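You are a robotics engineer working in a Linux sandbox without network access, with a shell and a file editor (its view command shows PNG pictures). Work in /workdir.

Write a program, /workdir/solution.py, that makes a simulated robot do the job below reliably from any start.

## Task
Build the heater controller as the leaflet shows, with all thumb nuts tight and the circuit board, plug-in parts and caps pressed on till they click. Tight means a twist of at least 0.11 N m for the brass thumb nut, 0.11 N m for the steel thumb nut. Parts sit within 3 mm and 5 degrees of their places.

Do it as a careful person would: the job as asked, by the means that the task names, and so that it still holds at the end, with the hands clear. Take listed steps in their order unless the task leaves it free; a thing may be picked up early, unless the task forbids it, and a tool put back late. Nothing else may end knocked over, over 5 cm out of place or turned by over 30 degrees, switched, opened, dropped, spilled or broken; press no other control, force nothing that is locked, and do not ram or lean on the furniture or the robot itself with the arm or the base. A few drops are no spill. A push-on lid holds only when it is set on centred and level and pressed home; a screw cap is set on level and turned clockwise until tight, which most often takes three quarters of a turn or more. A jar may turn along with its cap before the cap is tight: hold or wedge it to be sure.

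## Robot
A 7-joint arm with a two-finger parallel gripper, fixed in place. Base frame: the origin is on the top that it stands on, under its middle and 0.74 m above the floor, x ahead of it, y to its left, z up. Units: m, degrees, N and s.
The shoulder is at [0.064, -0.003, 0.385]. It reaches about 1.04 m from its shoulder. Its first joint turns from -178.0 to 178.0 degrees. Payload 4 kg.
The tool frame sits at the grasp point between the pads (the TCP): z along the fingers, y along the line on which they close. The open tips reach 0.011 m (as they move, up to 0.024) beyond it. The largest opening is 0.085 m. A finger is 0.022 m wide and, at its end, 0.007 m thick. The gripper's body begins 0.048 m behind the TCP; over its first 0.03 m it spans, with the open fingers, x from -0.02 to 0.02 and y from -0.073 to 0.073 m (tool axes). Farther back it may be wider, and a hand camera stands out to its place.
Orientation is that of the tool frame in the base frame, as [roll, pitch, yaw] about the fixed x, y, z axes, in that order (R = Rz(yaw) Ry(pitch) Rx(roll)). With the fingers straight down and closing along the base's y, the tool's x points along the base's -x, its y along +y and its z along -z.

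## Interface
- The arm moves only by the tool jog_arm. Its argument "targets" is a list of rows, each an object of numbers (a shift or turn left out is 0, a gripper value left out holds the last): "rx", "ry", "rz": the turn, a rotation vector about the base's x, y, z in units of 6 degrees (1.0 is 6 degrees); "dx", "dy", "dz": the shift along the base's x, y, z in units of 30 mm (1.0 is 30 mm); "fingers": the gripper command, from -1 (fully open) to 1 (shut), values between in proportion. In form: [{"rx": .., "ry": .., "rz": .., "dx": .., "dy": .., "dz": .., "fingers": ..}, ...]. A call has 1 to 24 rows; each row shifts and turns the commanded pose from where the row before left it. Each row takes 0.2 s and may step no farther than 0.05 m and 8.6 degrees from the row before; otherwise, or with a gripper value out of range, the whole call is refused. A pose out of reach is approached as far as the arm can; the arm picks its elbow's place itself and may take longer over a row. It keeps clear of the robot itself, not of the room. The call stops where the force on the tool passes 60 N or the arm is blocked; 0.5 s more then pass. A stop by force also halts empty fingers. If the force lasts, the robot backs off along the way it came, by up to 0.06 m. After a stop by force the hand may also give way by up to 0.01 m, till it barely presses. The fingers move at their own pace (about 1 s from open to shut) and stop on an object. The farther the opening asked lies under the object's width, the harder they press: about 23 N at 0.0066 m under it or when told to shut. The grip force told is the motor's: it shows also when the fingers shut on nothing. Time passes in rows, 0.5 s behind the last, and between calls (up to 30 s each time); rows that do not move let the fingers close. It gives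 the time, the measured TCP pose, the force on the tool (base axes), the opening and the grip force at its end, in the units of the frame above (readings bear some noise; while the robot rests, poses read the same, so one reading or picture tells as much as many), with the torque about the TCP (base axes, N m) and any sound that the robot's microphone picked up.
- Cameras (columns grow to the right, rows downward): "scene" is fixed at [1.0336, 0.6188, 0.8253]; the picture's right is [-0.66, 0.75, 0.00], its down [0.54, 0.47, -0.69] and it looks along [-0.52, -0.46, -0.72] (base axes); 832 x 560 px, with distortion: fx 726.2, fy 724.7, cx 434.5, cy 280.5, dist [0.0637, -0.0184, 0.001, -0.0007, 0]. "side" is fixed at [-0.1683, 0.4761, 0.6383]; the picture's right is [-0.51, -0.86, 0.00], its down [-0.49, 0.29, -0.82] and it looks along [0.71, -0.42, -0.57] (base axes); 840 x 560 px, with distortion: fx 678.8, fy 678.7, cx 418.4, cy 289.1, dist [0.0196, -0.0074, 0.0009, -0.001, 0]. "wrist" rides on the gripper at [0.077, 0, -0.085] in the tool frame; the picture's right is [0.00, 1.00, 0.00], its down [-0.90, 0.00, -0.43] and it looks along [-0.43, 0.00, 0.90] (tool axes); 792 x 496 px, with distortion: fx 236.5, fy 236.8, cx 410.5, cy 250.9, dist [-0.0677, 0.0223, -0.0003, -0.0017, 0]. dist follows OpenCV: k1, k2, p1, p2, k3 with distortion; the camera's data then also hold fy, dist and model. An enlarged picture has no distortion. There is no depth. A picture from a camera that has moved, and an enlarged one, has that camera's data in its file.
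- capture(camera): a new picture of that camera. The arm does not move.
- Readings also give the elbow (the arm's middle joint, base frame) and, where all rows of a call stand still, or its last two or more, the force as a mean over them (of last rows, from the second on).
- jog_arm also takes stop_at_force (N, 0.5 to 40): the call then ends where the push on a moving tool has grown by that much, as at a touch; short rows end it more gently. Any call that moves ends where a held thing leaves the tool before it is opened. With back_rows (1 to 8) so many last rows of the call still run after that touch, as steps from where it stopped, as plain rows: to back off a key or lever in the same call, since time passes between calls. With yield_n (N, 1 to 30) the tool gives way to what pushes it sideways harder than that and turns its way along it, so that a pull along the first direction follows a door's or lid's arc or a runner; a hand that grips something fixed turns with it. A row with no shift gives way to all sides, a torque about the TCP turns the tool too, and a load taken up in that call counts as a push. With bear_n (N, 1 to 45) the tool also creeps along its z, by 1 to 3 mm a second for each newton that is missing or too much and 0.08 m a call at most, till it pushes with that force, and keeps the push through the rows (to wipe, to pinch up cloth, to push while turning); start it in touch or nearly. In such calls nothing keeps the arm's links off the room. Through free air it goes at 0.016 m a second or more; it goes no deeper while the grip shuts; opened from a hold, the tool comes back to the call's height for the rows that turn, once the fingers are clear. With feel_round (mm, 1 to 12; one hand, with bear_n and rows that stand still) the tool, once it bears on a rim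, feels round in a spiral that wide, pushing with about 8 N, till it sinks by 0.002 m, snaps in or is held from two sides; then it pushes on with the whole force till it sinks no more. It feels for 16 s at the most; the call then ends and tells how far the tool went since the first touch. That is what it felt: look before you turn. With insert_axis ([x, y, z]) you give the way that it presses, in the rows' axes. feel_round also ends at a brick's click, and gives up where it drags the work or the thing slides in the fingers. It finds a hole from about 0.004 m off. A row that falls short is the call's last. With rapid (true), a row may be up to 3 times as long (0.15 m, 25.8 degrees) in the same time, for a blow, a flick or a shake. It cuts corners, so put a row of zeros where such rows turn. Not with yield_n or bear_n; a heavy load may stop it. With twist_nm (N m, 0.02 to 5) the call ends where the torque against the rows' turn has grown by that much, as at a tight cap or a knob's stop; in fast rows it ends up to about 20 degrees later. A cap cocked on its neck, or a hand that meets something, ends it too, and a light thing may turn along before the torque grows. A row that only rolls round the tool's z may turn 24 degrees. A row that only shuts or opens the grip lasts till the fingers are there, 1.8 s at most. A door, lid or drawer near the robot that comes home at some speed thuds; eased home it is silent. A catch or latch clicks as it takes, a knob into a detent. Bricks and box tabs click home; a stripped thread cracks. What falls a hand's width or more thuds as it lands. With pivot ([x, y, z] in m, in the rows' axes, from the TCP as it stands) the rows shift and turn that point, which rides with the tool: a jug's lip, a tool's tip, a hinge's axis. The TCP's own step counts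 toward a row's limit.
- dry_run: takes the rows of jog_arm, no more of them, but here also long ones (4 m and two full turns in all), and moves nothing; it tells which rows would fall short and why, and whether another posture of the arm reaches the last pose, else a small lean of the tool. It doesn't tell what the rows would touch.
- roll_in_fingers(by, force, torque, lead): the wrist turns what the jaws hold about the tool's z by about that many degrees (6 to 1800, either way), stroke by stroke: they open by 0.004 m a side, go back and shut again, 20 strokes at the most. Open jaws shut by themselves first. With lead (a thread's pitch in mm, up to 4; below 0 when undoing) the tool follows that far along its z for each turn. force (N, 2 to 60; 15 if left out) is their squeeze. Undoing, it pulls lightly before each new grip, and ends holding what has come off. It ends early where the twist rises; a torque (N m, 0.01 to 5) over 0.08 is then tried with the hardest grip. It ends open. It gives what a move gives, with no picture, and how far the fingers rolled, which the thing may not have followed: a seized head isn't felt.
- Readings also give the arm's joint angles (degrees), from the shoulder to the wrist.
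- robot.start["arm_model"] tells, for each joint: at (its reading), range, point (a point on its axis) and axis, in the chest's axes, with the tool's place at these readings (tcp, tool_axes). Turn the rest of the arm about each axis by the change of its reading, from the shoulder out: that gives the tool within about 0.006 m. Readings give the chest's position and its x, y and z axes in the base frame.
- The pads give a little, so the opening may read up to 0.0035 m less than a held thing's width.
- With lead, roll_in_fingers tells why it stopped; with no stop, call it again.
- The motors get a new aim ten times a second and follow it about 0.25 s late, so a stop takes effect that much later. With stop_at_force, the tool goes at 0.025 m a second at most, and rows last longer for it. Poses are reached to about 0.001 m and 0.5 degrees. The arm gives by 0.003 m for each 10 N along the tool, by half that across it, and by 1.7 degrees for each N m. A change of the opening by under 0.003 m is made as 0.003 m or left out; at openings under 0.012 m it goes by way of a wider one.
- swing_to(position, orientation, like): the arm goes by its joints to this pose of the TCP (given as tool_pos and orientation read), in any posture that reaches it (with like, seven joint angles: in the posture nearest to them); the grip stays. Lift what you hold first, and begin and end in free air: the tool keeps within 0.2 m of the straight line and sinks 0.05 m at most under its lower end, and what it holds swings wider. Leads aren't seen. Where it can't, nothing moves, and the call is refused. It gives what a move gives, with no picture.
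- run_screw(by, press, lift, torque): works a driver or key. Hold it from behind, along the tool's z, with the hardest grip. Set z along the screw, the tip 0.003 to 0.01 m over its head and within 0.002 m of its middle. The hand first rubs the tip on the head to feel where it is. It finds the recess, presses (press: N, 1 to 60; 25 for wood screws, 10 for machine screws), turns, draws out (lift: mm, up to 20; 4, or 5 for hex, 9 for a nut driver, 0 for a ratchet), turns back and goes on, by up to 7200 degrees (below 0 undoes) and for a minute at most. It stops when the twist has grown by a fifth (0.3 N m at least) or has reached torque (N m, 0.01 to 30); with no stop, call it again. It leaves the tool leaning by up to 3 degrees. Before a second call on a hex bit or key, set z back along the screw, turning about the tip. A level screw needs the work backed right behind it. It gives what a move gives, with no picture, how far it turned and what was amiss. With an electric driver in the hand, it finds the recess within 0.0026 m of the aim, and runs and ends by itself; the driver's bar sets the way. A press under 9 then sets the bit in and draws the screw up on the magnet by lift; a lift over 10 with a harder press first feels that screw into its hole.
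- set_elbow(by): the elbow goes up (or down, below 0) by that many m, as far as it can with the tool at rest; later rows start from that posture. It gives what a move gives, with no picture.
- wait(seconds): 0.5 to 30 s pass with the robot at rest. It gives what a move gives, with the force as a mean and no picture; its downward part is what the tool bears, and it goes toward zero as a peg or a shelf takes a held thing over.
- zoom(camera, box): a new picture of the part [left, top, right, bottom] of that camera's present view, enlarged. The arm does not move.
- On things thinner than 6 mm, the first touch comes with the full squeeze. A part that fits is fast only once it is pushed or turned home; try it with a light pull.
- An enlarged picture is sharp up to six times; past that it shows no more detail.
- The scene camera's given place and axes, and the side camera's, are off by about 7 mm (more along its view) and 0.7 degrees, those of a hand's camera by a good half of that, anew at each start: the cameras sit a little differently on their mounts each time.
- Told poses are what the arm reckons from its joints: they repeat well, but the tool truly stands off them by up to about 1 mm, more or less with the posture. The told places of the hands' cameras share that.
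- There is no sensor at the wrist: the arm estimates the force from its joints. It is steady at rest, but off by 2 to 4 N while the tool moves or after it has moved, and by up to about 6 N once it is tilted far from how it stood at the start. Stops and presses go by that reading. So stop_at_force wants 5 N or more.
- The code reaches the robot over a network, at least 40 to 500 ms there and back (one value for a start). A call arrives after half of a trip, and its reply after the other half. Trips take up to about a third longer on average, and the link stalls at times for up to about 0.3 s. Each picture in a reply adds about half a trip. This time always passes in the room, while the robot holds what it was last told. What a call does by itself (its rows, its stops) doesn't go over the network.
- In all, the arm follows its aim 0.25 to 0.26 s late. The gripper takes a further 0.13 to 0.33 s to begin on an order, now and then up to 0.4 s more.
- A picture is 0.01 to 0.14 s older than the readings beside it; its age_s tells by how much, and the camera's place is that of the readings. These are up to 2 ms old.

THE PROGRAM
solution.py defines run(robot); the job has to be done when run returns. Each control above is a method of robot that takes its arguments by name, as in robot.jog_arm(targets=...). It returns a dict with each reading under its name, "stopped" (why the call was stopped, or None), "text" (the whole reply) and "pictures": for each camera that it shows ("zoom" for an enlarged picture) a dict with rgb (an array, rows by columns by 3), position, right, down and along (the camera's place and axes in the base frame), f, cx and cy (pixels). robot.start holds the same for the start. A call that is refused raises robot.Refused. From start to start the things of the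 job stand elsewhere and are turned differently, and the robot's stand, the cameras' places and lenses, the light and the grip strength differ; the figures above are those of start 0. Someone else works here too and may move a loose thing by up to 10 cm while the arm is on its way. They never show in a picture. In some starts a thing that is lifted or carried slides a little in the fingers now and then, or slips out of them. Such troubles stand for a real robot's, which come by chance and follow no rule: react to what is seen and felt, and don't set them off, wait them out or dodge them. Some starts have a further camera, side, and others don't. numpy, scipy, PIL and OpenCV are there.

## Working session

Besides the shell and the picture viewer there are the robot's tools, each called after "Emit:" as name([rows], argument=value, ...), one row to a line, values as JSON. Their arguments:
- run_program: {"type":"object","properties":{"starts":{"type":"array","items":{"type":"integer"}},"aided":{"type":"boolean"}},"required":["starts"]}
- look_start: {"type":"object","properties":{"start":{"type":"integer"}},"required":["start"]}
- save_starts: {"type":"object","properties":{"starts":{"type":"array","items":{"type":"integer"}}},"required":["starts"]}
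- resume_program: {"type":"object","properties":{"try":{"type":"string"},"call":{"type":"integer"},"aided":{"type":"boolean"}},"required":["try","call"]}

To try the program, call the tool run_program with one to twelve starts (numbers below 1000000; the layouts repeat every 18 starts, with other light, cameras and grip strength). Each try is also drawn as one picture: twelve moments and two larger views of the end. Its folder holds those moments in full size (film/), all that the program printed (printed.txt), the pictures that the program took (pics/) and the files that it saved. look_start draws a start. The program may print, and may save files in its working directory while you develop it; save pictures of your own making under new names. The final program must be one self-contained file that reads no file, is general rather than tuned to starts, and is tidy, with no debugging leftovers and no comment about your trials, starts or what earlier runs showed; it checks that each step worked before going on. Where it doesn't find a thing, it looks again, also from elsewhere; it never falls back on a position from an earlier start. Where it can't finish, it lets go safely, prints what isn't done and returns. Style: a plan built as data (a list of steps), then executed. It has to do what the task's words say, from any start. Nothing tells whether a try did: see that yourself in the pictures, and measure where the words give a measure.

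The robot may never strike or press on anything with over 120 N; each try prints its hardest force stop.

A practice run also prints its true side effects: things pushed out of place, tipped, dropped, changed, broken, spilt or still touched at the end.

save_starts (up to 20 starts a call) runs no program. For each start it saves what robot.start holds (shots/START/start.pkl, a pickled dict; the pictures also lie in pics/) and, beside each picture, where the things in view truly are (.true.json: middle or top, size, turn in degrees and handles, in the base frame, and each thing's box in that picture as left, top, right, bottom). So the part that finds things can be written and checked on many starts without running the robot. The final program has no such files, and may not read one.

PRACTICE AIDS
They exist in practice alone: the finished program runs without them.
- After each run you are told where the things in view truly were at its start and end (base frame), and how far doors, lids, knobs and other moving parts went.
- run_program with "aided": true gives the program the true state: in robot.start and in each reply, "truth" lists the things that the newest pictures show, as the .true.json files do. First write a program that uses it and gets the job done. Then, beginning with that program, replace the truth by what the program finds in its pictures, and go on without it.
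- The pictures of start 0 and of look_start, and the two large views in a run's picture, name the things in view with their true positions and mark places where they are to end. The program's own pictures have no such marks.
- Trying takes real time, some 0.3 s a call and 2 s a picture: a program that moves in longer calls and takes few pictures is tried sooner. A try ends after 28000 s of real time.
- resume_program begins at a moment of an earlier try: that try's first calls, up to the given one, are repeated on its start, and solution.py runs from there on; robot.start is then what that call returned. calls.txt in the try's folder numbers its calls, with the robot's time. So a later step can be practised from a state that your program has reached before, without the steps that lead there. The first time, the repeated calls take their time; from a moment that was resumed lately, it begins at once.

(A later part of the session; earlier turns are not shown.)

View /workdir/runs/026_start104/film.png

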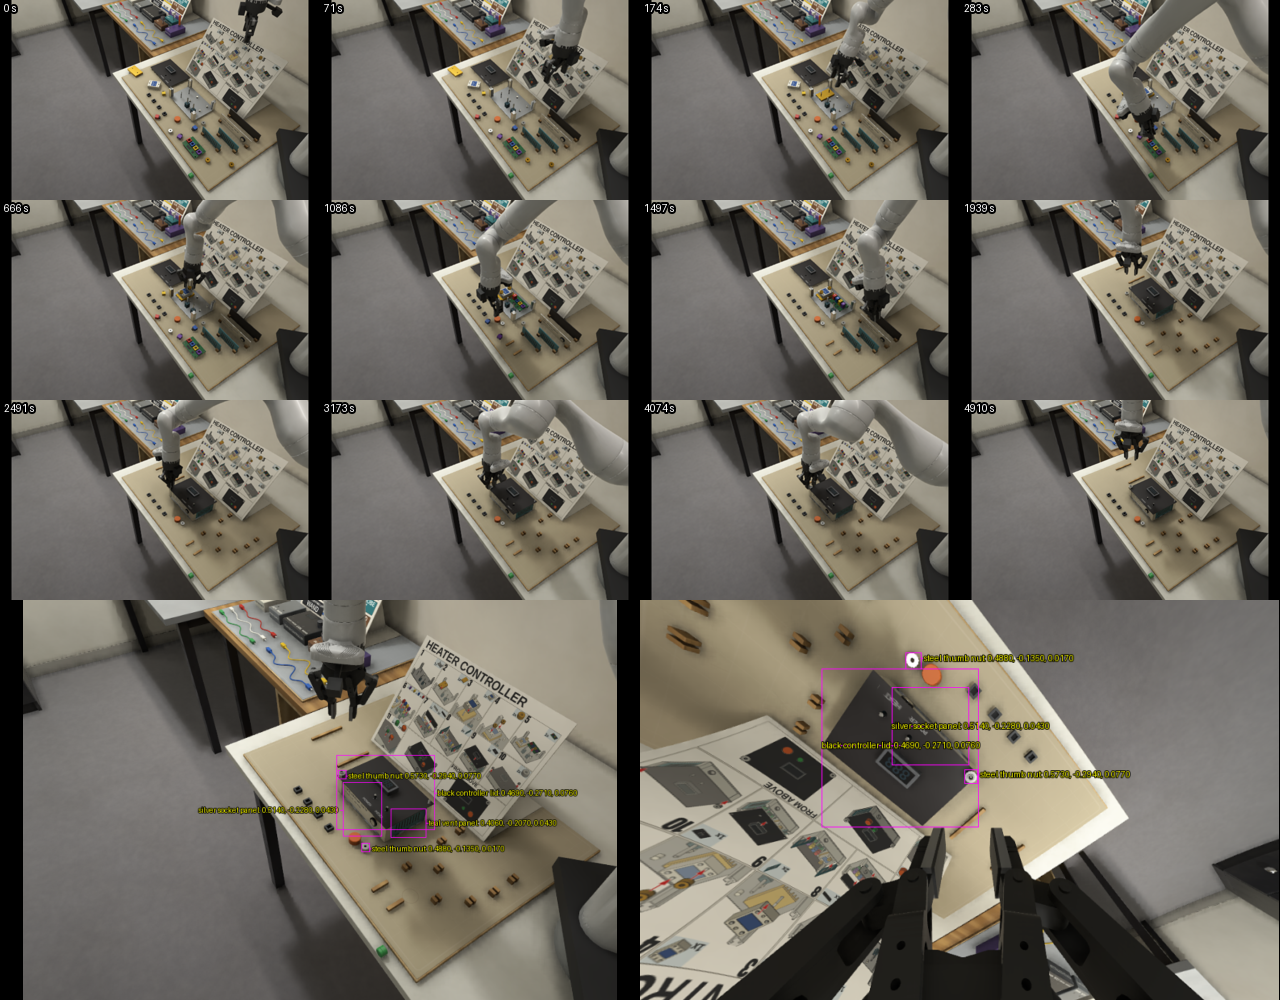

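```bash
cd /workdir; sed -n 795,915p runs/026_start104/calls.txt | tr '\n' ';' ; echo; ls runs/026_start104/pics | grep png | sort -n | awk -F_ '$1>=800' | tr '\n' ' '
```

```text
795 1875.3 s zoom;796 1879.8 s swing_to;797 1883.9 s swing_to;798 1885.0 s jog_arm;799 1885.2 s zoom;800 1885.5 s zoom;801 1885.8 s zoom;802 1886.6 s zoom;803 1888.7 s jog_arm;804 1888.9 s zoom;805 1889.2 s zoom;806 1889.5 s zoom;807 1890.0 s zoom;808 1891.7 s jog_arm;809 1891.9 s zoom;810 1892.3 s zoom;811 1892.7 s zoom;812 1893.2 s zoom;813 1894.8 s jog_arm;814 1895.1 s zoom;815 1895.4 s zoom;816 1895.7 s zoom;817 1896.3 s zoom;818 1897.9 s jog_arm;819 1898.2 s zoom;820 1898.5 s zoom;821 1898.8 s zoom;822 1899.4 s zoom;823 1901.8 s jog_arm;824 1926.7 s roll_in_fingers;825 1928.2 s jog_arm;826 1929.7 s jog_arm;827 1929.9 s zoom;828 1935.9 s swing_to;829 1936.1 s zoom;830 1936.5 s zoom;831 1936.8 s zoom;832 1938.7 s jog_arm;833 1940.8 s jog_arm;834 1942.0 s swing_to;835 1942.2 s zoom;836 1955.0 s swing_to;837 1955.2 s zoom;838 1959.4 s jog_arm;839 1966.3 s swing_to;840 1966.5 s zoom;841 1968.3 s swing_to;842 1968.5 s zoom;843 1970.5 s swing_to;844 1970.7 s zoom;845 1972.4 s swing_to;846 1972.7 s zoom;847 1981.9 s jog_arm;848 1984.1 s swing_to;849 1984.3 s zoom;850 1988.5 s swing_to;851 1989.6 s jog_arm;852 1989.8 s zoom;853 1992.7 s jog_arm;854 1994.2 s jog_arm;855 1998.3 s swing_to;856 1999.8 s jog_arm;857 2000.0 s zoom;858 2001.4 s jog_arm;859 2003.1 s jog_arm;860 2004.6 s jog_arm;861 2009.1 s jog_arm;862 2009.3 s zoom;863 2011.3 s swing_to;864 2012.5 s jog_arm;865 2012.6 s zoom;866 2013.0 s zoom;867 2013.3 s zoom;868 2014.0 s zoom;869 2016.0 s jog_arm;870 2016.2 s zoom;871 2016.5 s zoom;872 2016.8 s zoom;873 2017.3 s zoom;874 2019.5 s jog_arm;875 2081.5 s roll_in_fingers;876 2082.6 s jog_arm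;877 2154.4 s roll_in_fingers;878 2155.3 s jog_arm;879 2219.5 s roll_in_fingers;880 2220.6 s jog_arm;881 2288.9 s roll_in_fingers;882 2289.8 s jog_arm;883 2359.4 s roll_in_fingers;884 2360.3 s jog_arm;885 2432.2 s roll_in_fingers;886 2433.1 s jog_arm;887 2491.4 s roll_in_fingers;888 2492.5 s jog_arm;889 2493.4 s jog_arm;890 2494.9 s jog_arm;891 2496.4 s jog_arm;892 2496.6 s zoom;893 2503.8 s swing_to;894 2504.0 s zoom;895 2504.3 s zoom;896 2504.7 s zoom;897 2506.4 s jog_arm;898 2507.4 s jog_arm;899 2515.0 s swing_to;900 2515.2 s zoom;901 2516.6 s jog_arm;902 2518.4 s jog_arm;903 2519.9 s jog_arm;904 2582.3 s roll_in_fingers;905 2583.2 s jog_arm;906 2652.1 s roll_in_fingers;907 2653.0 s jog_arm;908 2684.7 s roll_in_fingers;909 2686.1 s jog_arm;910 2746.1 s roll_in_fingers;911 2747.2 s jog_arm;912 2777.6 s roll_in_fingers;913 2779.1 s jog_arm;914 2780.6 s jog_arm;915 2780.7 s zoom;
801_zoom.png 806_zoom.png 810_zoom.png 811_zoom.png 812_zoom.png 813_zoom.png 815_zoom.png 816_zoom.png 817_zoom.png 818_zoom.png 822_zoom.png 824_zoom.png 825_zoom.png 826_zoom.png 831_zoom.png 835_zoom.png 840_zoom.png 845_zoom.png 849_zoom.png 850_zoom.png 851_zoom.png 852_zoom.png 854_zoom.png 855_zoom.png 856_zoom.png 857_zoom.png 859_zoom.png 860_zoom.png 861_zoom.png 862_zoom.png 864_zoom.png 865_zoom.png 866_zoom.png 867_zoom.png 869_zoom.png 870_zoom.png 871_zoom.png 872_zoom.png 877_zoom.png 879_zoom.png 880_zoom.png 881_zoom.png 886_zoom.png 888_zoom.png 891_zoom.png 893_zoom.png 895_zoom.png 897_zoom.png 900_zoom.png 903_zoom.png 908_zoom.png 913_zoom.png 916_zoom.png 917_zoom.png 918_zoom.png 919_zoom.png 921_zoom.png 922_zoom.png 923_zoom.png 924_zoom.png 947_zoom.png 949_zoom.png 950_zoom.png 951_zoom.png 955_zoom.png 971_zoom.png 973_zoom.png 974_zoom.png 975_zoom.png 980_zoom.png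 996_zoom.png 998_zoom.png 999_zoom.png 1000_zoom.png 1004_zoom.png 1023_zoom.png 1025_zoom.png 1026_zoom.png 1027_zoom.png 1031_zoom.png 1043_zoom.png 1045_zoom.png 1046_zoom.png 1047_zoom.png 1051_zoom.png 1063_zoom.png 1065_zoom.png 1066_zoom.png 1067_zoom.png 1071_zoom.png 1087_zoom.png 1089_zoom.png 1090_zoom.png 1091_zoom.png 1095_zoom.png 1111_zoom.png 1113_zoom.png 1114_zoom.png 1115_zoom.png 1119_zoom.png 1138_zoom.png 1140_zoom.png 1141_zoom.png 1142_zoom.png 
```

```bash
cd /workdir; cat src/40_arm.py | sed -n 95,220p; cat src/80_plan.py; cat dev/resume.py; cat dev/x_none.py; cat build.sh
```

```text
        points = self.forward(angles)[1]
        return np.column_stack([np.linspace(points[3], points[5], 6), np.full(6, 0.05)])


def moved(pose, balls):
    return np.column_stack([apply(pose, balls[:, :3]), balls[:, 3]])


def clearance(balls, bodies, enough=0.03):
    """The least gap between the balls and the bodies, counted up to enough."""
    centre = balls[:, :3].mean(0)
    extent = np.max(np.linalg.norm(balls[:, :3] - centre, axis=1) + balls[:, 3])
    for body in bodies:
        rotation, origin = body.pose[:3, :3], body.pose[:3, 3]
        if max(np.abs((centre - origin) @ rotation - body.shape.middle) - body.shape.half) > extent + enough:
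            continue
        local = (balls[:, :3] - origin) @ rotation
        near = np.all(np.abs(local - body.shape.middle) < body.shape.half + balls[:, 3:] + enough, axis=1)
        if near.any():
            enough = min(enough, np.min(body.shape.distance(local[near]) - balls[near, 3]))
    return enough


class Trouble(Exception):
    """A step went wrong in a way that another attempt may mend."""


class NoWay(Trouble):
    """The arm can't get there, or the robot has refused to."""


SETBACKS = (Trouble, ValueError, cv2.error)     # a picture that shows too little may break a fit


class Hand:
    """The robot's controls in metres and poses, with its latest readings.

    tool is where the hand is measured to be, aim is where it was last sent, and outlooks are the fixed cameras' poses.
    """

    def __init__(self, robot):
        self.robot, self.mount, self.lenses = robot, MOUNT, robot.start["pictures"]
        self.outlooks = {name: View(lens).camera for name, lens in self.lenses.items() if name != "wrist"}
        self.reply, self.tool, self.aim, self.heard = None, None, None, ""
        self._read(robot.start)

    def _read(self, reply, aim=None):
        rotation = Rotation.from_euler("xyz", reply["orientation"], degrees=True)
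        self.reply, self.tool = reply, frame(reply["tool_pos"], rotation.as_matrix())
        followed = aim is not None and not reply["stopped"] and apart(aim, self.tool)[0] < 0.02
        self.aim = aim if followed else self.tool
        self.heard += f"{reply.get('heard') or ''} "

    @property
    def angles(self):
        return np.radians(self.reply["joint angles"])

    @property
    def width(self):
        return float(np.clip(self.reply["width"], 0, OPEN))

    @property
    def clicked(self):
        return "snap" in self.heard or "click" in self.heard

    def call(self, control, **arguments):
        try:
            return getattr(self.robot, control)(**arguments)
        except self.robot.Refused as refusal:
            raise NoWay(f"{control} was refused: {refusal}") from refusal

    def do(self, control, aim=None, **arguments):
        """Calls a control that moves and tells why it stopped, if it did."""
        self._read(self.call(control, **arguments), aim)
        return self.reply["stopped"]

    def move(self, goal, stride=0.025, **options):
        """Goes straight to the goal, in rows no longer than stride."""
        distance, angle = apart(goal, self.aim)
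        count = min(int(max(distance / stride, angle / 6)) + 1, 24)
        step = difference(goal, self.aim) / count * np.repeat([1 / 0.03, np.degrees(1) / 6], 3)
        row = dict(zip(("dx", "dy", "dz", "rx", "ry", "rz"), step.tolist()))
        return self.do("jog_arm", goal, targets=[row] * count, **options)

    def rise(self, height, stride=0.025, **options):
        return self.move(shift(z=height) @ self.aim, stride, **options)

    def swing(self, goal, angles):
        orientation = Rotation.from_matrix(goal[:3, :3]).as_euler("xyz", degrees=True)
        return self.do("swing_to", goal, position=goal[:3, 3].tolist(), orientation=orientation.tolist(),
                       like=np.degrees(angles).tolist())

    def grip(self, opening):
        self.do("jog_arm", self.aim, targets=[{"fingers": float(np.clip(1 - 2 * opening / OPEN, -1, 1))}])

    def feel(self, force, radius):
        """Bears down on a rim and feels round for the hole."""
        return self.do("jog_arm", targets=[{}] * 4, bear_n=force, feel_round=radius, insert_axis=[0, 0, -1])

    def zoom(self, name, camera, points, margin):
        """A picture of the named camera, enlarged to show these points with a margin round them."""
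        lens, local = self.lenses[name], apply(inverse(camera), points)
        local[:, 2] = np.maximum(local[:, 2], 0.02)
        local[:, :2] = np.clip(local[:, :2], -2 * local[:, 2:], 2 * local[:, 2:])
        size = np.array(lens["rgb"].shape[1::-1])
        matrix = np.array([[lens["f"], 0, lens["cx"]], [0, lens["f"], lens["cy"]], [0, 0, 1]])
        pixels = cv2.projectPoints(local, np.zeros(3), np.zeros(3), matrix, lens.get("dist"))[0][:, 0]
        border = margin * lens["f"] / local[:, 2:]
        low, high = np.maximum((pixels - border).min(0), 0), np.minimum((pixels + border).max(0), size)
        half = size / 2 * np.clip(np.max((high - low) / size), 1 / 6, 0.9)
        middle = np.clip((low + high) / 2, half, size - half)
        box = np.round(np.r_[middle - half, middle + half]).astype(int).tolist()
        return self.call("zoom", camera=name, box=box)["pictures"]["zoom"]

    def look(self, points=None, margin=0.01):
        """A view of the hand camera: of these points, or all that it shows."""
        if points is None:
            return View(self.call("capture", camera="wrist")["pictures"]["wrist"]).on_hand(self.mount, self.width)
        view = View(self.zoom("wrist", self.tool @ self.mount, points, margin)).on_hand(self.mount, self.width)
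        self.tool = view.tool
        return view

    def watch(self, points, margin=0.01):
        """A view of these points from each fixed camera."""
        return [View(self.zoom(name, camera, points, margin)).placed(camera, self.tool, self.width)
                for name, camera in self.outlooks.items()]


# ---------------------------------------------------------------------------------------- the plan

@dataclass
class Step:
    """One part, where it goes and how it is made fast there."""
    part: str
    seat: tuple                     # x, y, z in mm and the yaw, in the frame of what it goes onto
    entry: float                    # how high over its seat it first meets what takes it, mm
    play: float                     # how near it has to be brought over the seat, mm
    fastening: str = "lay"          # lay, press or screw
    most_tilt: float = 41           # how far the fingers may slant against its axis, degrees
    onto: str = "chassis"

    def suits(self, grasp):
        centred = np.linalg.norm(grasp.pose[:2, 3]) < 1.6 * MM
        return grasp.tilt < self.most_tilt and (centred or self.fastening != "screw")

    def seats(self, receiver):
        """The poses in which the part sits rightly."""
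        first = receiver.pose @ shift(*np.array(self.seat[:3]) * MM) @ turn("z", self.seat[3])
        return [first @ turn("z", yaw) for yaw in np.arange(0, 360, 360 / (KINDS[self.part].symmetry or 12))]

    def nearest_seat(self, receiver, pose):
        """The seat that is turned most like this pose, in the receiver's frame."""
        return inverse(receiver.pose) @ min(self.seats(receiver), key=lambda seat: apart(seat, pose)[1])


PLAN = [
    Step("heat sink", (50, 0, 0, 0), STUD_TOP, 0.9),
    Step("relay", (50, 0, 12, 0), STUD_TOP - 12, 0.9),
    *[Step("brass nut", (x, y, 32.2, 0), STUD_TOP - 32.2, 0.7, "screw", 4) for x, y in STUDS],
    Step("circuit board", (*BOARD_MIDDLE, STANDOFF_TOP, 0), PEG_TOP - STANDOFF_TOP, 0.7, "press", 16),
    *[Step(f"{colour} plug", (x, 0, 3.95, 0), 7, 0.4, "press", 11, "circuit board") for colour, x in SOCKETS.items()],
    Step("silver panel", (0, 60.04, 0, 0), POST_TOP, 0.45),
    Step("black panel", (0, -60.04, 0, 0), POST_TOP, 0.45),
    *[Step("vent panel", (x, 0, 0, 90), POST_TOP, 0.45) for x in (90.04, -90.04)],
    Step("lid", (0, 0, POST_TOP, 0), SHAFT_TOP - POST_TOP, 0.7),
    *[Step("steel nut", (x, y, LID_TOP, 0), LID_STUD_TOP - LID_TOP, 0.7, "screw", 4) for x, y in LID_STUDS],
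    *[Step(f"{colour} cap", (x, y, 54.4, 0), SHAFT_TOP - 54.4, 0.6, "press", 11) for colour, (x, y) in SHAFTS.items()],
]


def run(robot):
    place = Workplace(robot, [step.part for step in PLAN])
    fitter = Fitter(place)
    try:
        place.find_chassis()
        place.calibrate()
        place.survey()
        for step, part in zip(PLAN, place.parts):
            if not part.seated and not fitter.fit_part(part, step):
                break
    except SETBACKS as trouble:
        print(f"Trouble: {trouble}.")
    fitter.withdraw()
    missing = [part.name for part in place.parts if not part.seated]
    print(f"Not done: {', '.join(missing)}." if missing else "The heater controller is built.")
import sys,pickle,base64,os,re
d,c,script=sys.argv[1],int(sys.argv[2]),sys.argv[3]
st=pickle.load(open(f'{d}/s{c:04d}.pkl','rb')); st['start']={k:v for k,v in st['start'].items() if k not in('text','truth')}; st['call']=c
open('/tmp/state.py','w').write(f"import base64\nSTATE=pickle.loads(base64.b64decode({base64.b64encode(pickle.dumps(st))!r}))\n")
os.system(f'./build.sh /tmp/state.py {script}')

#!/bin/sh
# usage: build.sh [dev script]   (no argument = final file)
cd /workdir
if [ -z "$1" ]; then cat src/*.py > solution.py; else cat src/*.py dev/hook.py "$@" > solution.py; fi
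python3 -m py_compile solution.py
```

```bash
cd /workdir; cat > dev/sheet.py <<'E'
import sys
from PIL import Image, ImageDraw
d=sys.argv[1]; ids=sys.argv[3:]; cols=int(sys.argv[2]); W=1500//cols; H=W*5//8
rows=(len(ids)+cols-1)//cols
S=Image.new('RGB',(W*cols,H*rows))
import glob
for i,n in enumerate(ids):
    f=glob.glob(f'{d}/pics/{int(n):03d}_*.png')[0]
    im=Image.open(f).convert('RGB').resize((W,H),Image.LANCZOS)
    ImageDraw.Draw(im).text((4,4),n,fill=(255,255,0))
    S.paste(im,((i%cols)*W,(i//cols)*H))
S.save('/tmp/sheet.png')
E
python3 dev/sheet.py runs/026_start104 4 840 845 849 852 854 857 859 862 864 867 869 872 877 879 886 908 913 916 921 924 947 949 971 973
```

```text
(no output)
```

View /tmp/sheet.png

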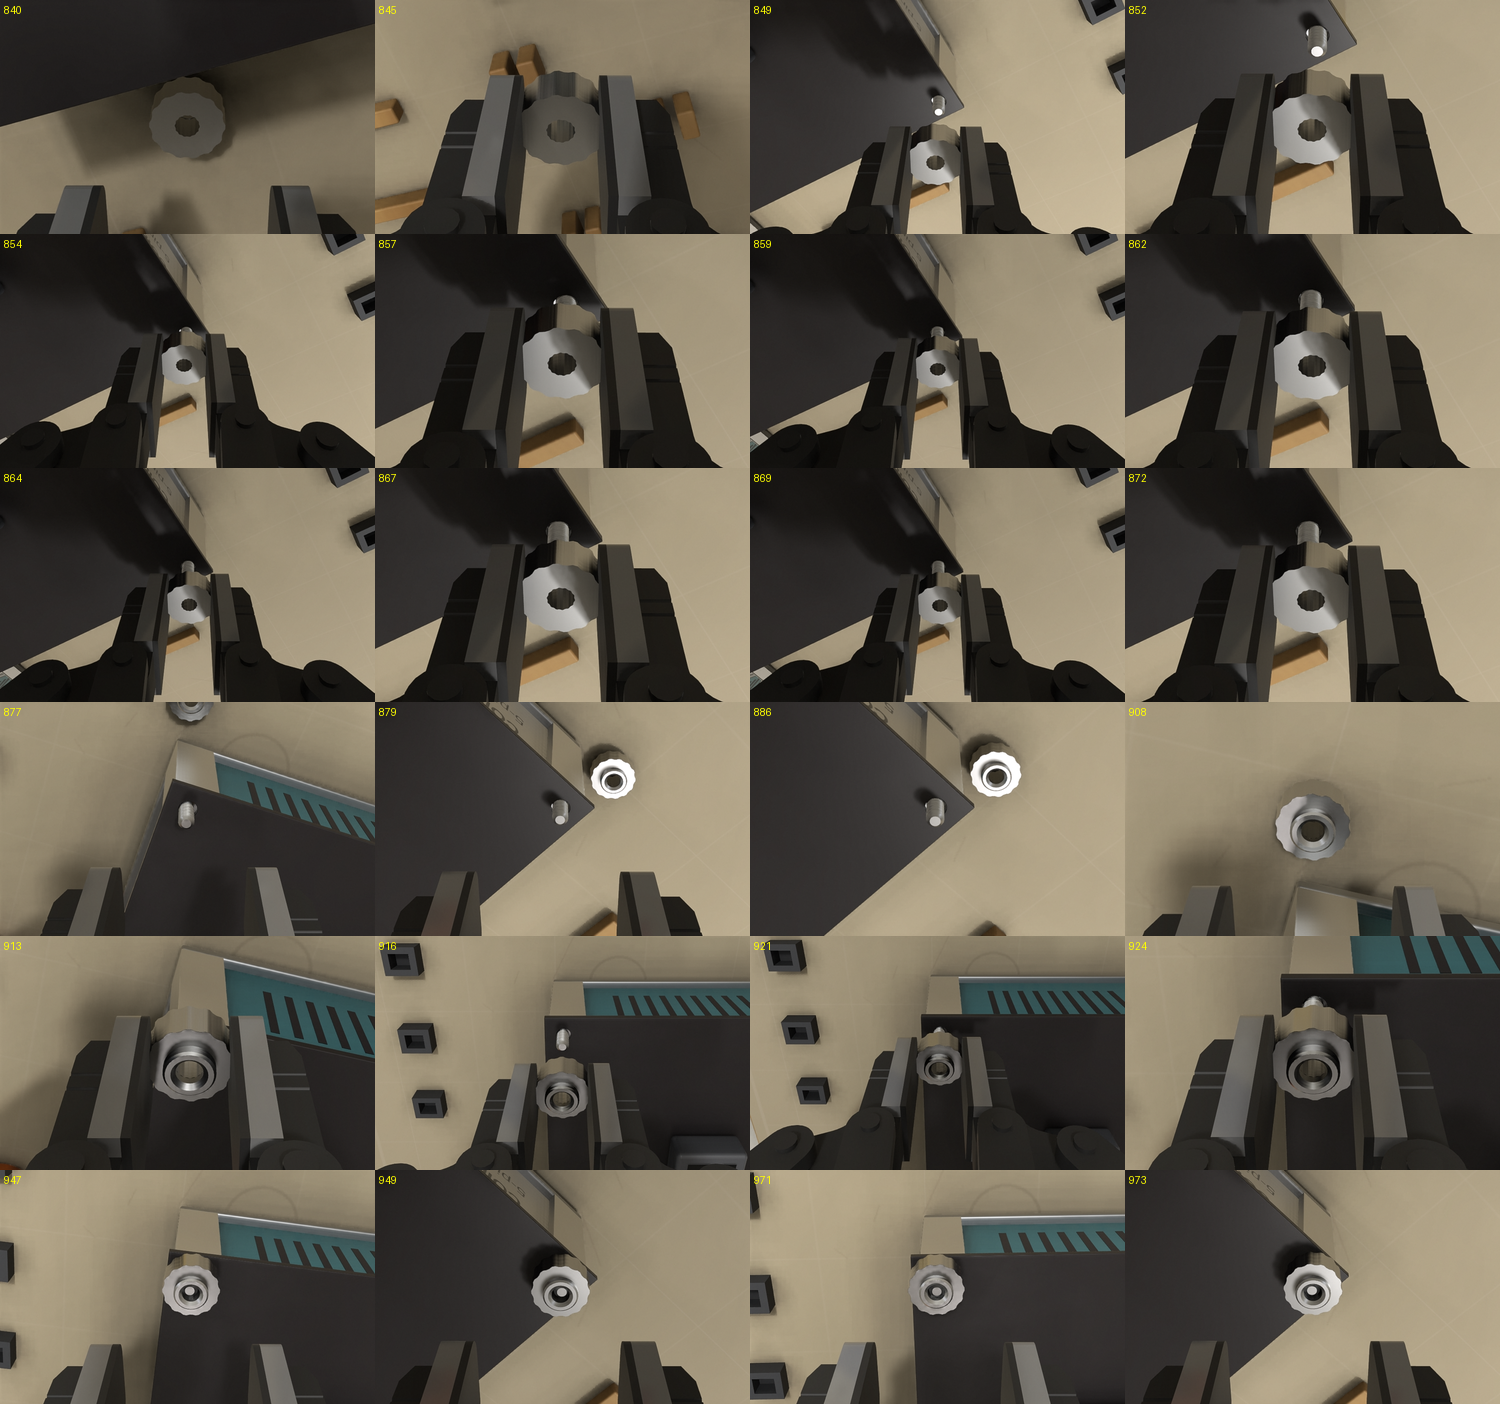

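```bash
cd /workdir; cat src/50_bench.py
```

```text
# --------------------------------------------------------------------------------- the work place

FREE_AIR = 0.025
BENCH_PLACES = [(x, 0.13) for x in (-0.3, -0.1, 0.1, 0.3)] + [(x, -0.07) for x in (0.3, 0.1, -0.1, -0.3)]
OUTER_PLACES = [(-0.32, -0.22), (0.32, -0.22)]
ROUND_ABOUT = np.array([(0, 0), (0.07, 0), (-0.035, 0.06), (-0.035, -0.06)])
SURE_ENOUGH, QUITE_SURE = 0.48, 0.65    # shares of a part's edges that show where they should
LAYERS = (10, 24, 46, 68)           # heights over the mat at which to look for a part, mm


@dataclass(eq=False)
class Part(Body):
    """One of the kit's parts; its pose is None while it isn't known."""
    name: str = ""
    started: bool = False           # it stands on its stud or in its socket, but isn't fast yet
    seated: bool = False
    oriented: bool = True           # it is known which way round it is
    score: float = 0.0              # how well its edges matched when it was last seen closely
    doubted: np.ndarray = None      # where it last failed to show from right above
    haunt: np.ndarray = None        # where on the bench it was last thought to be
    searches: int = 0               # how often the whole bench has been searched for it in vain

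    @property
    def kind(self):
        return KINDS[self.name]

    @property
    def guises(self):
        """The poses that fit the part equally: a panel without a mark has no top."""
        return [self.pose @ flip for flip in FLIPS[:2 if self.kind.is_panel and not self.kind.mark else 1]]


class Workplace:
    """What the robot knows of its bench, and how it gets about there."""

    def __init__(self, robot, names):
        self.hand, self.arm = Hand(robot), Arm(robot.start)
        self.chassis, self.bench = Body(chassis_shape(), None), Body(bench_shape(), None)
        self.parts = [Part(KINDS[name].shape, None, name=name) for name in names]
        self.fixtures, self.walls, self.feet, self.gains = [], [], [], np.ones(3)
        self.misses = []            # poses of the hand that were tried in vain

    @property
    def held(self):
        return next((part for part in self.parts if part.held), None)

    @property
    def level(self):
        """The height of the mat's top."""
        return self.bench.pose[2, 3] + MAT_TOP * MM

    @property
    def firm(self):
        """The things whose places are not in doubt."""
        return self.fixtures + [part for part in self.parts if part.seated]

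    @property
    def riders(self):
        """The chassis and all that sits on it."""
        return [self.chassis] + [part for part in self.parts if part.seated]

    def failures(self, body):
        """How often the hand has come in vain to where this body is."""
        return sum(gaps(tool[None, :3, 3], [body])[0] < 0.025 for tool in self.misses)

    def obstacles(self, *but):
        placed = [part for part in self.parts if part.pose is not None and not part.held]
        return [body for body in self.fixtures + placed if body not in but]

    def balls(self, opening):
        """The hand with what it holds, as balls in the tool's frame."""
        if self.held is None:
            return hand_balls(opening)
        points = apply(self.held.pose, np.vstack([self.held.shape.corners, self.held.shape.edges[::5, :3]]))
        return np.vstack([hand_balls(opening), np.column_stack([points, np.zeros(len(points))])])

    def gap(self, angles, balls):
        tool = self.arm.forward(angles)[0]
        return clearance(np.vstack([moved(tool, balls), self.arm.forearm_balls(angles)]), self.obstacles() + self.walls)

    def in_free_air(self, pose, angles, balls):
        """The pose, raised until the hand is well clear of everything: (gap, pose, angles)."""
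        best = self.gap(angles, balls), pose, angles
        for height in (0.02, 0.04, 0.07):
            raised = self.arm.refine(shift(z=height) @ pose, angles) if best[0] < FREE_AIR else None
            if raised is not None and self.arm.strain(raised) < np.inf and self.gap(raised, balls) > best[0] + 0.003:
                best = self.gap(raised, balls), shift(z=height) @ pose, raised
        return best

    def swing(self, goal, angles):
        """Swings the arm into this posture; where the robot refuses, in stages, and else by straight moves."""
        hand = self.hand
        for share in (1, 0.8, 1, 0.5, 1, 0.3, 1):
            stop = hand.angles + share * (angles - hand.angles)
            with suppress(NoWay):
                stopped = hand.swing(goal if share == 1 else self.arm.forward(stop)[0], stop)
                if stopped or share == 1:
                    return stopped
        stops = [self.arm.forward(stop)[0] for stop in np.linspace(hand.angles, angles, 6)[1:-1]] + [goal]
        if not any(hand.move(stop) for stop in stops) and apart(hand.tool, goal)[0] > 0.005:
            raise NoWay("the arm can't reach its goal")
        return hand.reply["stopped"]

    def routes(self, start, end):
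        """Ways by the joints from one posture to another: straight, with the arm lifted, and by other detours."""
        def stops(least):
            return np.linspace(start, end, int(np.degrees(np.abs(end - start)[:6].max()) / 50) + least)

        def along_line(offset):
            tools = [arm.forward(stop)[0] for stop in stops(4)]
            line = np.linspace(tools[0][:3, 3], tools[-1][:3, 3], len(tools)) + offset
            return [arm.refine(frame(point, tool[:3, :3]), stop) for point, tool, stop in zip(line, tools, stops(4))]

        def overhead(height):
            first, *_, last = way = along_line(height * UP)
            if first is None or last is None:
                return way
            upright = [np.r_[stop[0], np.radians([5, 0, 85]), stop[4:]] for stop in (first, last)]
            return [first, *np.linspace(*upright, len(way) - 1), last]

        arm, lifted, chance = self.arm, np.radians([0, -1, 0, 0, 0, 0, 0]), np.random.default_rng(0)
        yield [start, *stops(2)[1:-1], end]
        yield from ([start, *(stops(3)[1:-1] + degrees * lifted), end] for degrees in (8, 16))
        yield from ([start, *(stops(3) + degrees * lifted), end] for degrees in (12, 25, 40))
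        for way in itertools.chain(map(along_line, np.outer((0.04, 0.1, 0.18), UP)), map(overhead, (0.1, 0.2)),
                                   map(along_line, chance.normal(0.13 * UP, 0.07, (60, 3))),
                                   (stops(3) + detour for detour in chance.normal(0, 0.25, (60, 7)))):
            if all(stop is not None and arm.within_limits(stop) for stop in way):
                yield [start, *way, end]

    def travel(self, goal, angles):
        """Rises clear, swings over by the joints along a clear way, and sinks to the goal."""
        if angles is None:
            raise NoWay("the place is out of reach")
        hand, balls = self.hand, self.balls(self.hand.width)
        first_gap, first, start = self.in_free_air(hand.aim, hand.angles, balls)
        last_gap, last, end = self.in_free_air(goal, angles, balls)
        needed = min(FREE_AIR, first_gap - 0.003, last_gap - 0.003)
        for route in self.routes(start, end):
            path = np.vstack([np.linspace(a, b, 12) for a, b in zip(route, route[1:])])
            if all(self.gap(each, balls) >= needed for each in path):
                break
        else:
            raise NoWay("there is no clear way for the arm")
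        stopped = first is not hand.aim and hand.move(first, 0.012)
        for stop in route[1:]:
            stopped = stopped or self.swing(last if stop is end else self.arm.forward(stop)[0], stop)
        if stopped or last is not goal and hand.move(goal, 0.012):
            raise Trouble(f"the arm was stopped on its way ({hand.reply['stopped']})")

    def viewpoint(self, target, distance, yaws, tilts=(0, 15, 30, -15, -30), bias=12):
        """The easiest pose that has the target that far from the camera, bias degrees off the fingers' way."""
        balls, best = self.balls(self.hand.width), (np.inf, None, None)
        sight = self.hand.mount[:3, 3] + distance * turn("y", -bias)[:3, 2]
        for (rank, yaw), tilt in itertools.product(enumerate(yaws), tilts):
            pose = shift(*target) @ hand_down(yaw, tilt) @ shift(*-sight)
            cost = 4 * rank + abs(tilt - tilts[0])
            strain, angles = self.arm.posture([pose]) if cost < best[0] else (np.inf, None)
            if cost + strain < best[0] and self.gap(angles, balls) > 0.025:
                best = cost + strain, pose, angles
        if best[1] is None:
            raise NoWay("there is no place to look from")
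        return best[1:]

    def outward(self, point):
        """Yaws for the hand at a point, with the camera away from the arm's column first."""
        bearing = np.degrees(np.arctan2(*(point[:2] - self.arm.shoulder[:2])[::-1]))
        return bearing + np.array([0, 40, -40, 80, -80, 120, -120, 160, -160])

    def find_chassis(self):
        """Finds the chassis in the first pictures, or else in new ones from high above."""
        pictures = self.hand.robot.start["pictures"]
        sightings = [find_chassis(View(pictures["wrist"]).on_hand(MOUNT, OPEN))]
        if sightings[0][0] < 0.5:
            sightings += [find_chassis(View(pictures[name])) for name in pictures if name != "wrist"]
        for bearing in (0, -45, 45, -90, 90):
            if max(score for score, _ in sightings) >= 0.5:
                break
            self.hand.rise(0.45 - self.hand.tool[2, 3])
            overview = turn("z", bearing) @ shift(0.45, 0, 0.45) @ hand_down(0, 15)
            self.travel(overview, self.arm.posture([overview])[1])
            sightings.append(find_chassis(self.hand.look()))
        score, pose = max(sightings, key=lambda sighting: sighting[0])
        if score < 0.5:
            raise Trouble("the chassis was not found")
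        self.anchor(shift(*pose[:2, 3], (MAT_THICKNESS - MAT_TOP) * MM) @ turn("z", heading(pose)))

    def anchor(self, pose):
        """Sets the chassis and the bench's fixed things round it."""
        self.chassis.pose = self.bench.pose = pose
        self.fixtures = [self.chassis, self.bench, Body(holders_shape(), pose),
                         Body(leaflet_shape(), pose @ LEAFLET_PLACE), Body(stand_shape(), IDENTITY)]
        self.walls = [Body(walls_shape(), pose)]

    def displace_chassis(self, change):
        for body in self.riders:
            body.pose = change @ body.pose

    def follow_chassis(self, views):
        """Notes where the fixed cameras show the chassis, which stands loose."""
        others = self.obstacles(self.chassis) + [part for part in self.parts if part.held]
        seen, sigma = Body(self.chassis.shape, self.chassis.pose), spread(1, 0.02, 0.01, 0.4)
        if not views or refine(views, seen, sigma, others, 0.002) < 0.35:
            views = [self.hand.look()] + self.hand.watch(seen.corners, 0.11)
            others, stayed = [body for body in others if body not in self.riders], Body(seen.shape, self.chassis.pose)
            turned = [self.chassis.pose @ turn("z", yaw) for yaw in np.arange(-30, 31, 1.5)]
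            seen.pose = search(views, seen.shape, turned, grid(0.11, 0.002), 0.003, points=150)[0][1]
            if refine(views, seen, 5 * sigma, others, 0.003) < max(0.2, 1.5 * match(views, stayed, others)[0]):
                return
        self.displace_chassis(seen.pose @ np.linalg.inv(self.chassis.pose))

    def sighted(self, body, views, *screens):
        """Where the hand camera shows a body, which the arm's small errors put a little off its true place."""
        seen = Body(body.shape, body.pose)
        refine(views, seen, spread(0.7, 0.3, 0.03, 0.1), [*screens] + self.obstacles(body, *screens), 0.0015)
        return seen.pose

    def calibrate(self):
        """Looks at the chassis from all sides to learn its exact place and how the cameras sit."""
        views, overviews, hand, chassis = [], [], self.hand, self.chassis
        middle = apply(chassis.pose, [0, 0, 25 * MM])
        bearing = self.outward(middle)[0]
        hand.grip(0.06)
        overviews.append(hand.watch(chassis.corners, 0.035))
        for yaw, tilt in ((135, 0), (45, 20), (-45, -5), (-135, 15), (0, 0)):
            self.travel(*self.viewpoint(middle, 0.24, bearing + yaw + np.array([0, 15, -15]), (tilt, tilt + 10, 0)))
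            views.append(hand.look(chassis.corners, 0.012))
            overviews.append(hand.watch(chassis.corners, 0.035))
        pads = [hand.look(apply(hand.tool, views[-1].hand.shape.corners[[0, 7, 80, 87]]), 0.012)]
        hand.mount = calibrate(views, pads, chassis, [sight_chassis([view], chassis, 0.021)[1] for view in views])
        if match(views, chassis)[0] < 0.5:
            raise Trouble("the chassis does not look as it should")
        self.anchor(chassis.pose)
        for name, pictures in zip(list(hand.outlooks), zip(*overviews)):
            score, pose = sight_chassis(pictures, chassis, 0.04)
            hand.outlooks[name] = chassis.pose @ inverse(pose) @ hand.outlooks[name]
            if score < 0.3:
                del hand.outlooks[name]

    def levels(self, spot, kind, others):
        """The heights of the surfaces under this spot on which a part may lie."""
        heights, around = spot[2] - np.arange(-4, 26, 0.5) * MM, np.array([-0.01, 0, 0.01])
        inside = (gaps(lattice(spot[0] + around, spot[1] + around, heights), others) < 0).reshape(9, -1)
        levels = []
        for height in np.sort(heights[inside.argmax(1)][inside.any(1) & ~inside[:, 0]]):
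            if not levels or height > levels[-1] + 0.003:
                levels.append(height)
        return levels + [level + kind.perch_height for level in levels[:1] if kind.perch]

    def sweep(self, places, side=0):
        """Pictures from high above these places of the bench."""
        views = []
        self.hand.grip(OPEN)
        for x, y in places:
            spot = apply(self.bench.pose, [x, y, MAT_TOP * MM])
            with suppress(NoWay):
                self.travel(*self.viewpoint(spot, 0.33, np.roll(self.outward(spot), -side), bias=6))
                views.append(self.hand.look(spot[None], 0.15))
        return views

    def top_view(self, views, height):
        top = TopView(views, self.bench.pose, self.gains, height)
        for body in self.obstacles(self.bench):
            top.cover(body, all_of_it=False)
        return top

    def at_spots(self, views, top, kind, count):
        """How a part of this kind would lie at each of its likeliest spots: (score, pose)."""
        others = self.obstacles()
        for rank, spot in enumerate(top.spots(kind, count)):
            showing = [view for view in views if view.inside(view.project(spot), 3)] or views
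            if levels := self.levels(spot, kind, others):
                score, pose = recognise(showing, kind, spot, levels, others, thorough=False)
                shown = match(showing, Body(kind.shape, pose), others)[1]
                yield score * min(1.0, shown / 160) ** 0.4 * 0.96 ** rank, pose

    def to_brink(self, point):
        """How far inside the table's edge a point is."""
        return np.min(np.array(TABLE_HIGH) * MM - apply(inverse(self.bench.pose), point)[:2])

    def has_colour(self, views, kind, pose, others):
        """Whether a part in this pose shows its kind's colour. A black face that is turned up mirrors the light."""
        colour = "glossy black" if kind.colour == "black" and abs(pose[2, 1]) > 0.5 else kind.colour
        return colour_share(views, Body(kind.shape, pose), colour, self.gains, others) >= kind.tint

    def sifted(self, views, kind, found):
        """The poses among those found that may be real, the likeliest first."""
        others, poses = self.obstacles(self.bench), []
        for score, pose in sorted(found, key=lambda result: -result[0]):
            body = Body(kind.shape, pose)
            if (score > 0.26 and self.to_brink(body.middle) > -0.003 and self.has_colour(views, kind, pose, others)
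                    and not body.clashes(others + [Body(kind.shape, other) for other in poses])):
                poses.append(pose)
        return poses

    def leads(self, views, kind, near):
        """Where these views may show a lost part: round their first one's middle if near, and else anywhere."""
        if not kind.is_panel:
            found = [each for height in LAYERS for each in self.at_spots(views, self.top_view(views, height), kind, 6)]
            yield from self.sifted(views, kind, found)[:4]
            return
        standing = find_panels(views, kind, self.bench.pose, self.obstacles())
        yield from self.sifted(views, kind, [each for each in standing if each[0] > 0.45])[:2]
        for first in views[:1] if near else views:
            nearest = sorted(views, key=lambda view: np.linalg.norm(view.eye - first.eye))[:4]
            found = find_fallen(nearest, kind, first.at_height(first.size / 2, self.level), 0.11, self.obstacles())
            yield from self.sifted(nearest, kind, [each for each in found if near or each[0] > 0.5])[:3]

    def survey(self):
        """Looks over the whole bench and notes where each part seems to be."""
        views = self.sweep(BENCH_PLACES)
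        self.gains = white_balance(views, self.bench.pose)
        top = self.top_view(views, LAYERS[0])
        top.cover(Body(Shape(3.0).solid(0, 0, 0, 20, 190, 130), self.chassis.pose))
        for name, kind in KINDS.items():
            parts = [part for part in self.parts if part.name == name]
            found = (find_panels(views, kind, self.bench.pose, self.obstacles()) if kind.is_panel
                     else self.at_spots(views, top, kind, len(parts) + 5))
            for part, pose in zip(parts, self.sifted(views, kind, found)):
                part.pose = pose
                top.cover(part)
                if kind.perch:
                    under = shift(*pose[:2, 3], self.level + kind.perch_height) @ turn("z", heading(pose))
                    self.fixtures.append(Body(kind.perch, under))
                if kind.is_panel:
                    part.pose = pose @ turn("z", 180 * round(heading(inverse(self.chassis.pose) @ pose) / 180))
                    under = shift(*pose[:2, 3], self.level) @ turn("z", heading(pose))
                    self.feet.append(Body(feet_shape(kind.shape), under))
                    self.fixtures.append(self.feet[-1])
                    top.cover(self.feet[-1])

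    def vantage(self, body, earlier, facing=None):
        """A pose from which the body shows well: from another side than in the earlier views, or from that side."""
        balls, others, best = self.balls(OPEN), self.obstacles(body), (np.inf, None, None)
        points, middle = body.middle + 0.7 * (body.corners[:8] - body.middle), body.middle
        for distance, tilt, yaw in itertools.product((0.18, 0.23), (0, 15, -15, 30, -30), self.outward(middle)):
            sight = self.hand.mount[:3, 3] + (distance + 0.6 * body.shape.radius) * turn("y", -28)[:3, 2]
            pose = shift(*middle) @ hand_down(yaw, tilt) @ shift(*-sight)
            eye = apply(pose, self.hand.mount[:3, 3])
            angles = [np.degrees(np.arccos(unit(eye - middle) @ unit(view.eye - middle))) for view in earlier]
            cost = 0.3 * abs(tilt) + 200 * (distance - 0.18) + sum(max(45 - angle, 0) for angle in angles)
            cost += 0 if facing is None else 200 * max(0.6 - unit(eye - middle) @ facing, 0)
            if cost < best[0]:
                hidden = np.any([other.shape.hides(apply(inverse(other.pose), points), apply(inverse(other.pose), eye),
                                                   -MM) for other in others], axis=0)
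                strain, joints = self.arm.posture([pose])
                cost += 80 * hidden.mean() + 0.5 * strain
                if cost < best[0] and self.gap(joints, balls) > 0.02:
                    best = cost, pose, joints
        if best[1] is None:
            raise NoWay("there is no place to look from")
        return best[1:]

    def close_ups(self, body, sides=(None, None)):
        views = []
        self.hand.grip(OPEN)
        for facing in sides:
            self.travel(*self.vantage(body, views, facing))
            views.append(self.hand.look(body.corners, 0.018))
        return views

    def fit_panel(self, part, views, others):
        """Settles how a panel stands or lies and, if its mark shows from any side, which way round it is."""
        score, loose = settle(views, part, others), Body(part.shape, part.pose)
        if score < 0.7:
            refine(views, loose, spread(3, 3, 4, 4), others, 0.006)
            score, part.pose = max((score, part.pose), (settle(views, loose, others), loose.pose),
                                   key=lambda result: result[0])
        sheet = part.shape.middle + lattice(np.linspace(-0.85, 0.85, 19), [0], np.linspace(-1, 1, 7)) * part.shape.half
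        sunk = gaps(apply(part.pose, sheet), self.firm).min() < -0.003
        score *= 0 if sunk else min(1.0, 1.6 * match(views, part, others)[1] / (match(views, part)[1] + 1))
        if part.kind.mark and score > 0.45:
            if not part.oriented:
                faces = [face for face in (part.pose[:3, 1], -part.pose[:3, 1]) if face[2] > -0.4]
                views = views + self.close_ups(part, faces)
            plainness, pose = find_mark(views, part.kind, part.pose, others)
            if plainness > 0.55:
                part.pose, part.oriented = pose, True
        return score

    def inspect(self, part):
        """Looks closely from two sides, settles how the part lies and tells whether it is there."""
        others, kind, spot = self.obstacles(part), part.kind, part.middle
        views = self.close_ups(part)
        if kind.is_panel:
            part.score = self.fit_panel(part, views, others)
        else:
            part.score = refine(views, part, spread(3, 3, 6, 6), others, 0.003)
            if part.score < 0.7 or kind.is_small:
                levels = self.levels(spot, kind, others) or [self.level]
                part.score, part.pose = max((part.score, part.pose), recognise(views, kind, spot, levels, others),
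                                            key=lambda result: result[0])
        large = [other for other in self.obstacles(part, *self.firm) if not other.kind.is_small]
        return (part.score >= SURE_ENOUGH and self.has_colour(views, kind, part.pose, others)
                and not part.clashes([body for body in self.firm if body is not self.bench])
                and not any(part.clashes([other]) and match(views, other, others)[0] > 0.6 for other in large))

    def guesses(self, part):
        """Gives the part each pose that it may have: its last, those seen round there and then anywhere.

        With each it tells how well a close look must bear it out to end the search.
        """
        if part.pose is not None:
            part.haunt = apply(inverse(self.bench.pose), part.middle)[:2]
            yield SURE_ENOUGH
        rounds = [] if part.haunt is None else [(part.haunt + ROUND_ABOUT, 0, True)]
        for places, side, near in rounds + [(BENCH_PLACES, 0, False), (BENCH_PLACES + OUTER_PLACES, 3, False)]:
            part.pose = None
            views = self.sweep(places, side)
            for part.pose in self.leads(views, part.kind, near) if views else ():
                part.oriented = not part.kind.mark
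                yield QUITE_SURE
                part.pose = None

    def locate(self, part):
        """Makes sure of the part's place. A sighting counts the less, the more grips have failed there."""
        sightings = []
        for needed in self.guesses(part):
            with suppress(NoWay):
                if self.inspect(part):
                    sightings.append((part.score - 0.06 * self.failures(part), part.pose, part.score, part.oriented))
                    if sightings[-1][0] >= needed:
                        break
        if not sightings:
            part.searches += 1
            raise Trouble(f"the {part.name} was not found")
        _, part.pose, part.score, part.oriented = max(sightings, key=lambda sighting: sighting[0])
        for other in self.obstacles(part, *self.firm):
            if other.clashes([part]) or part.clashes([other]):
                other.pose = None

    def check_neighbours(self, part):
        """Looks closely at the loose parts that seem to be in this part's way. Tells if there were any."""
        near = [other for other in self.parts if other in self.obstacles(part) and other.score == 0
                and gaps(other.corners, [part]).min() < 0.03]
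        for other in near:
            if other.pose is not None and not self.inspect(other):
                other.pose = None
        return bool(near)

    def empty_feet(self, part):
        panels = [other for other in self.parts if other in self.obstacles(part) and other.kind.is_panel]
        return [feet for feet in self.feet if all(apart(feet.pose, other.pose)[0] > 0.02 for other in panels)]

    def measure_feet(self, part):
        """Looks closely at the wooden feet that stand empty, so that a panel can be stood in one of them."""
        for feet in self.empty_feet(part):
            with suppress(NoWay):
                views, others = self.close_ups(feet), self.obstacles(feet)
                turned = [feet.pose @ turn("z", yaw) for yaw in np.arange(-2, 2.1, 0.5)]
                seen = Body(feet.shape, search(views, feet.shape, turned, grid(0.007, 0.0005), 0.001, others)[0][1])
                if refine(views, seen, spread(1, 0.3, 0.1, 0.5), others, 0.001) > 0.35:
                    feet.pose = seen.pose
```

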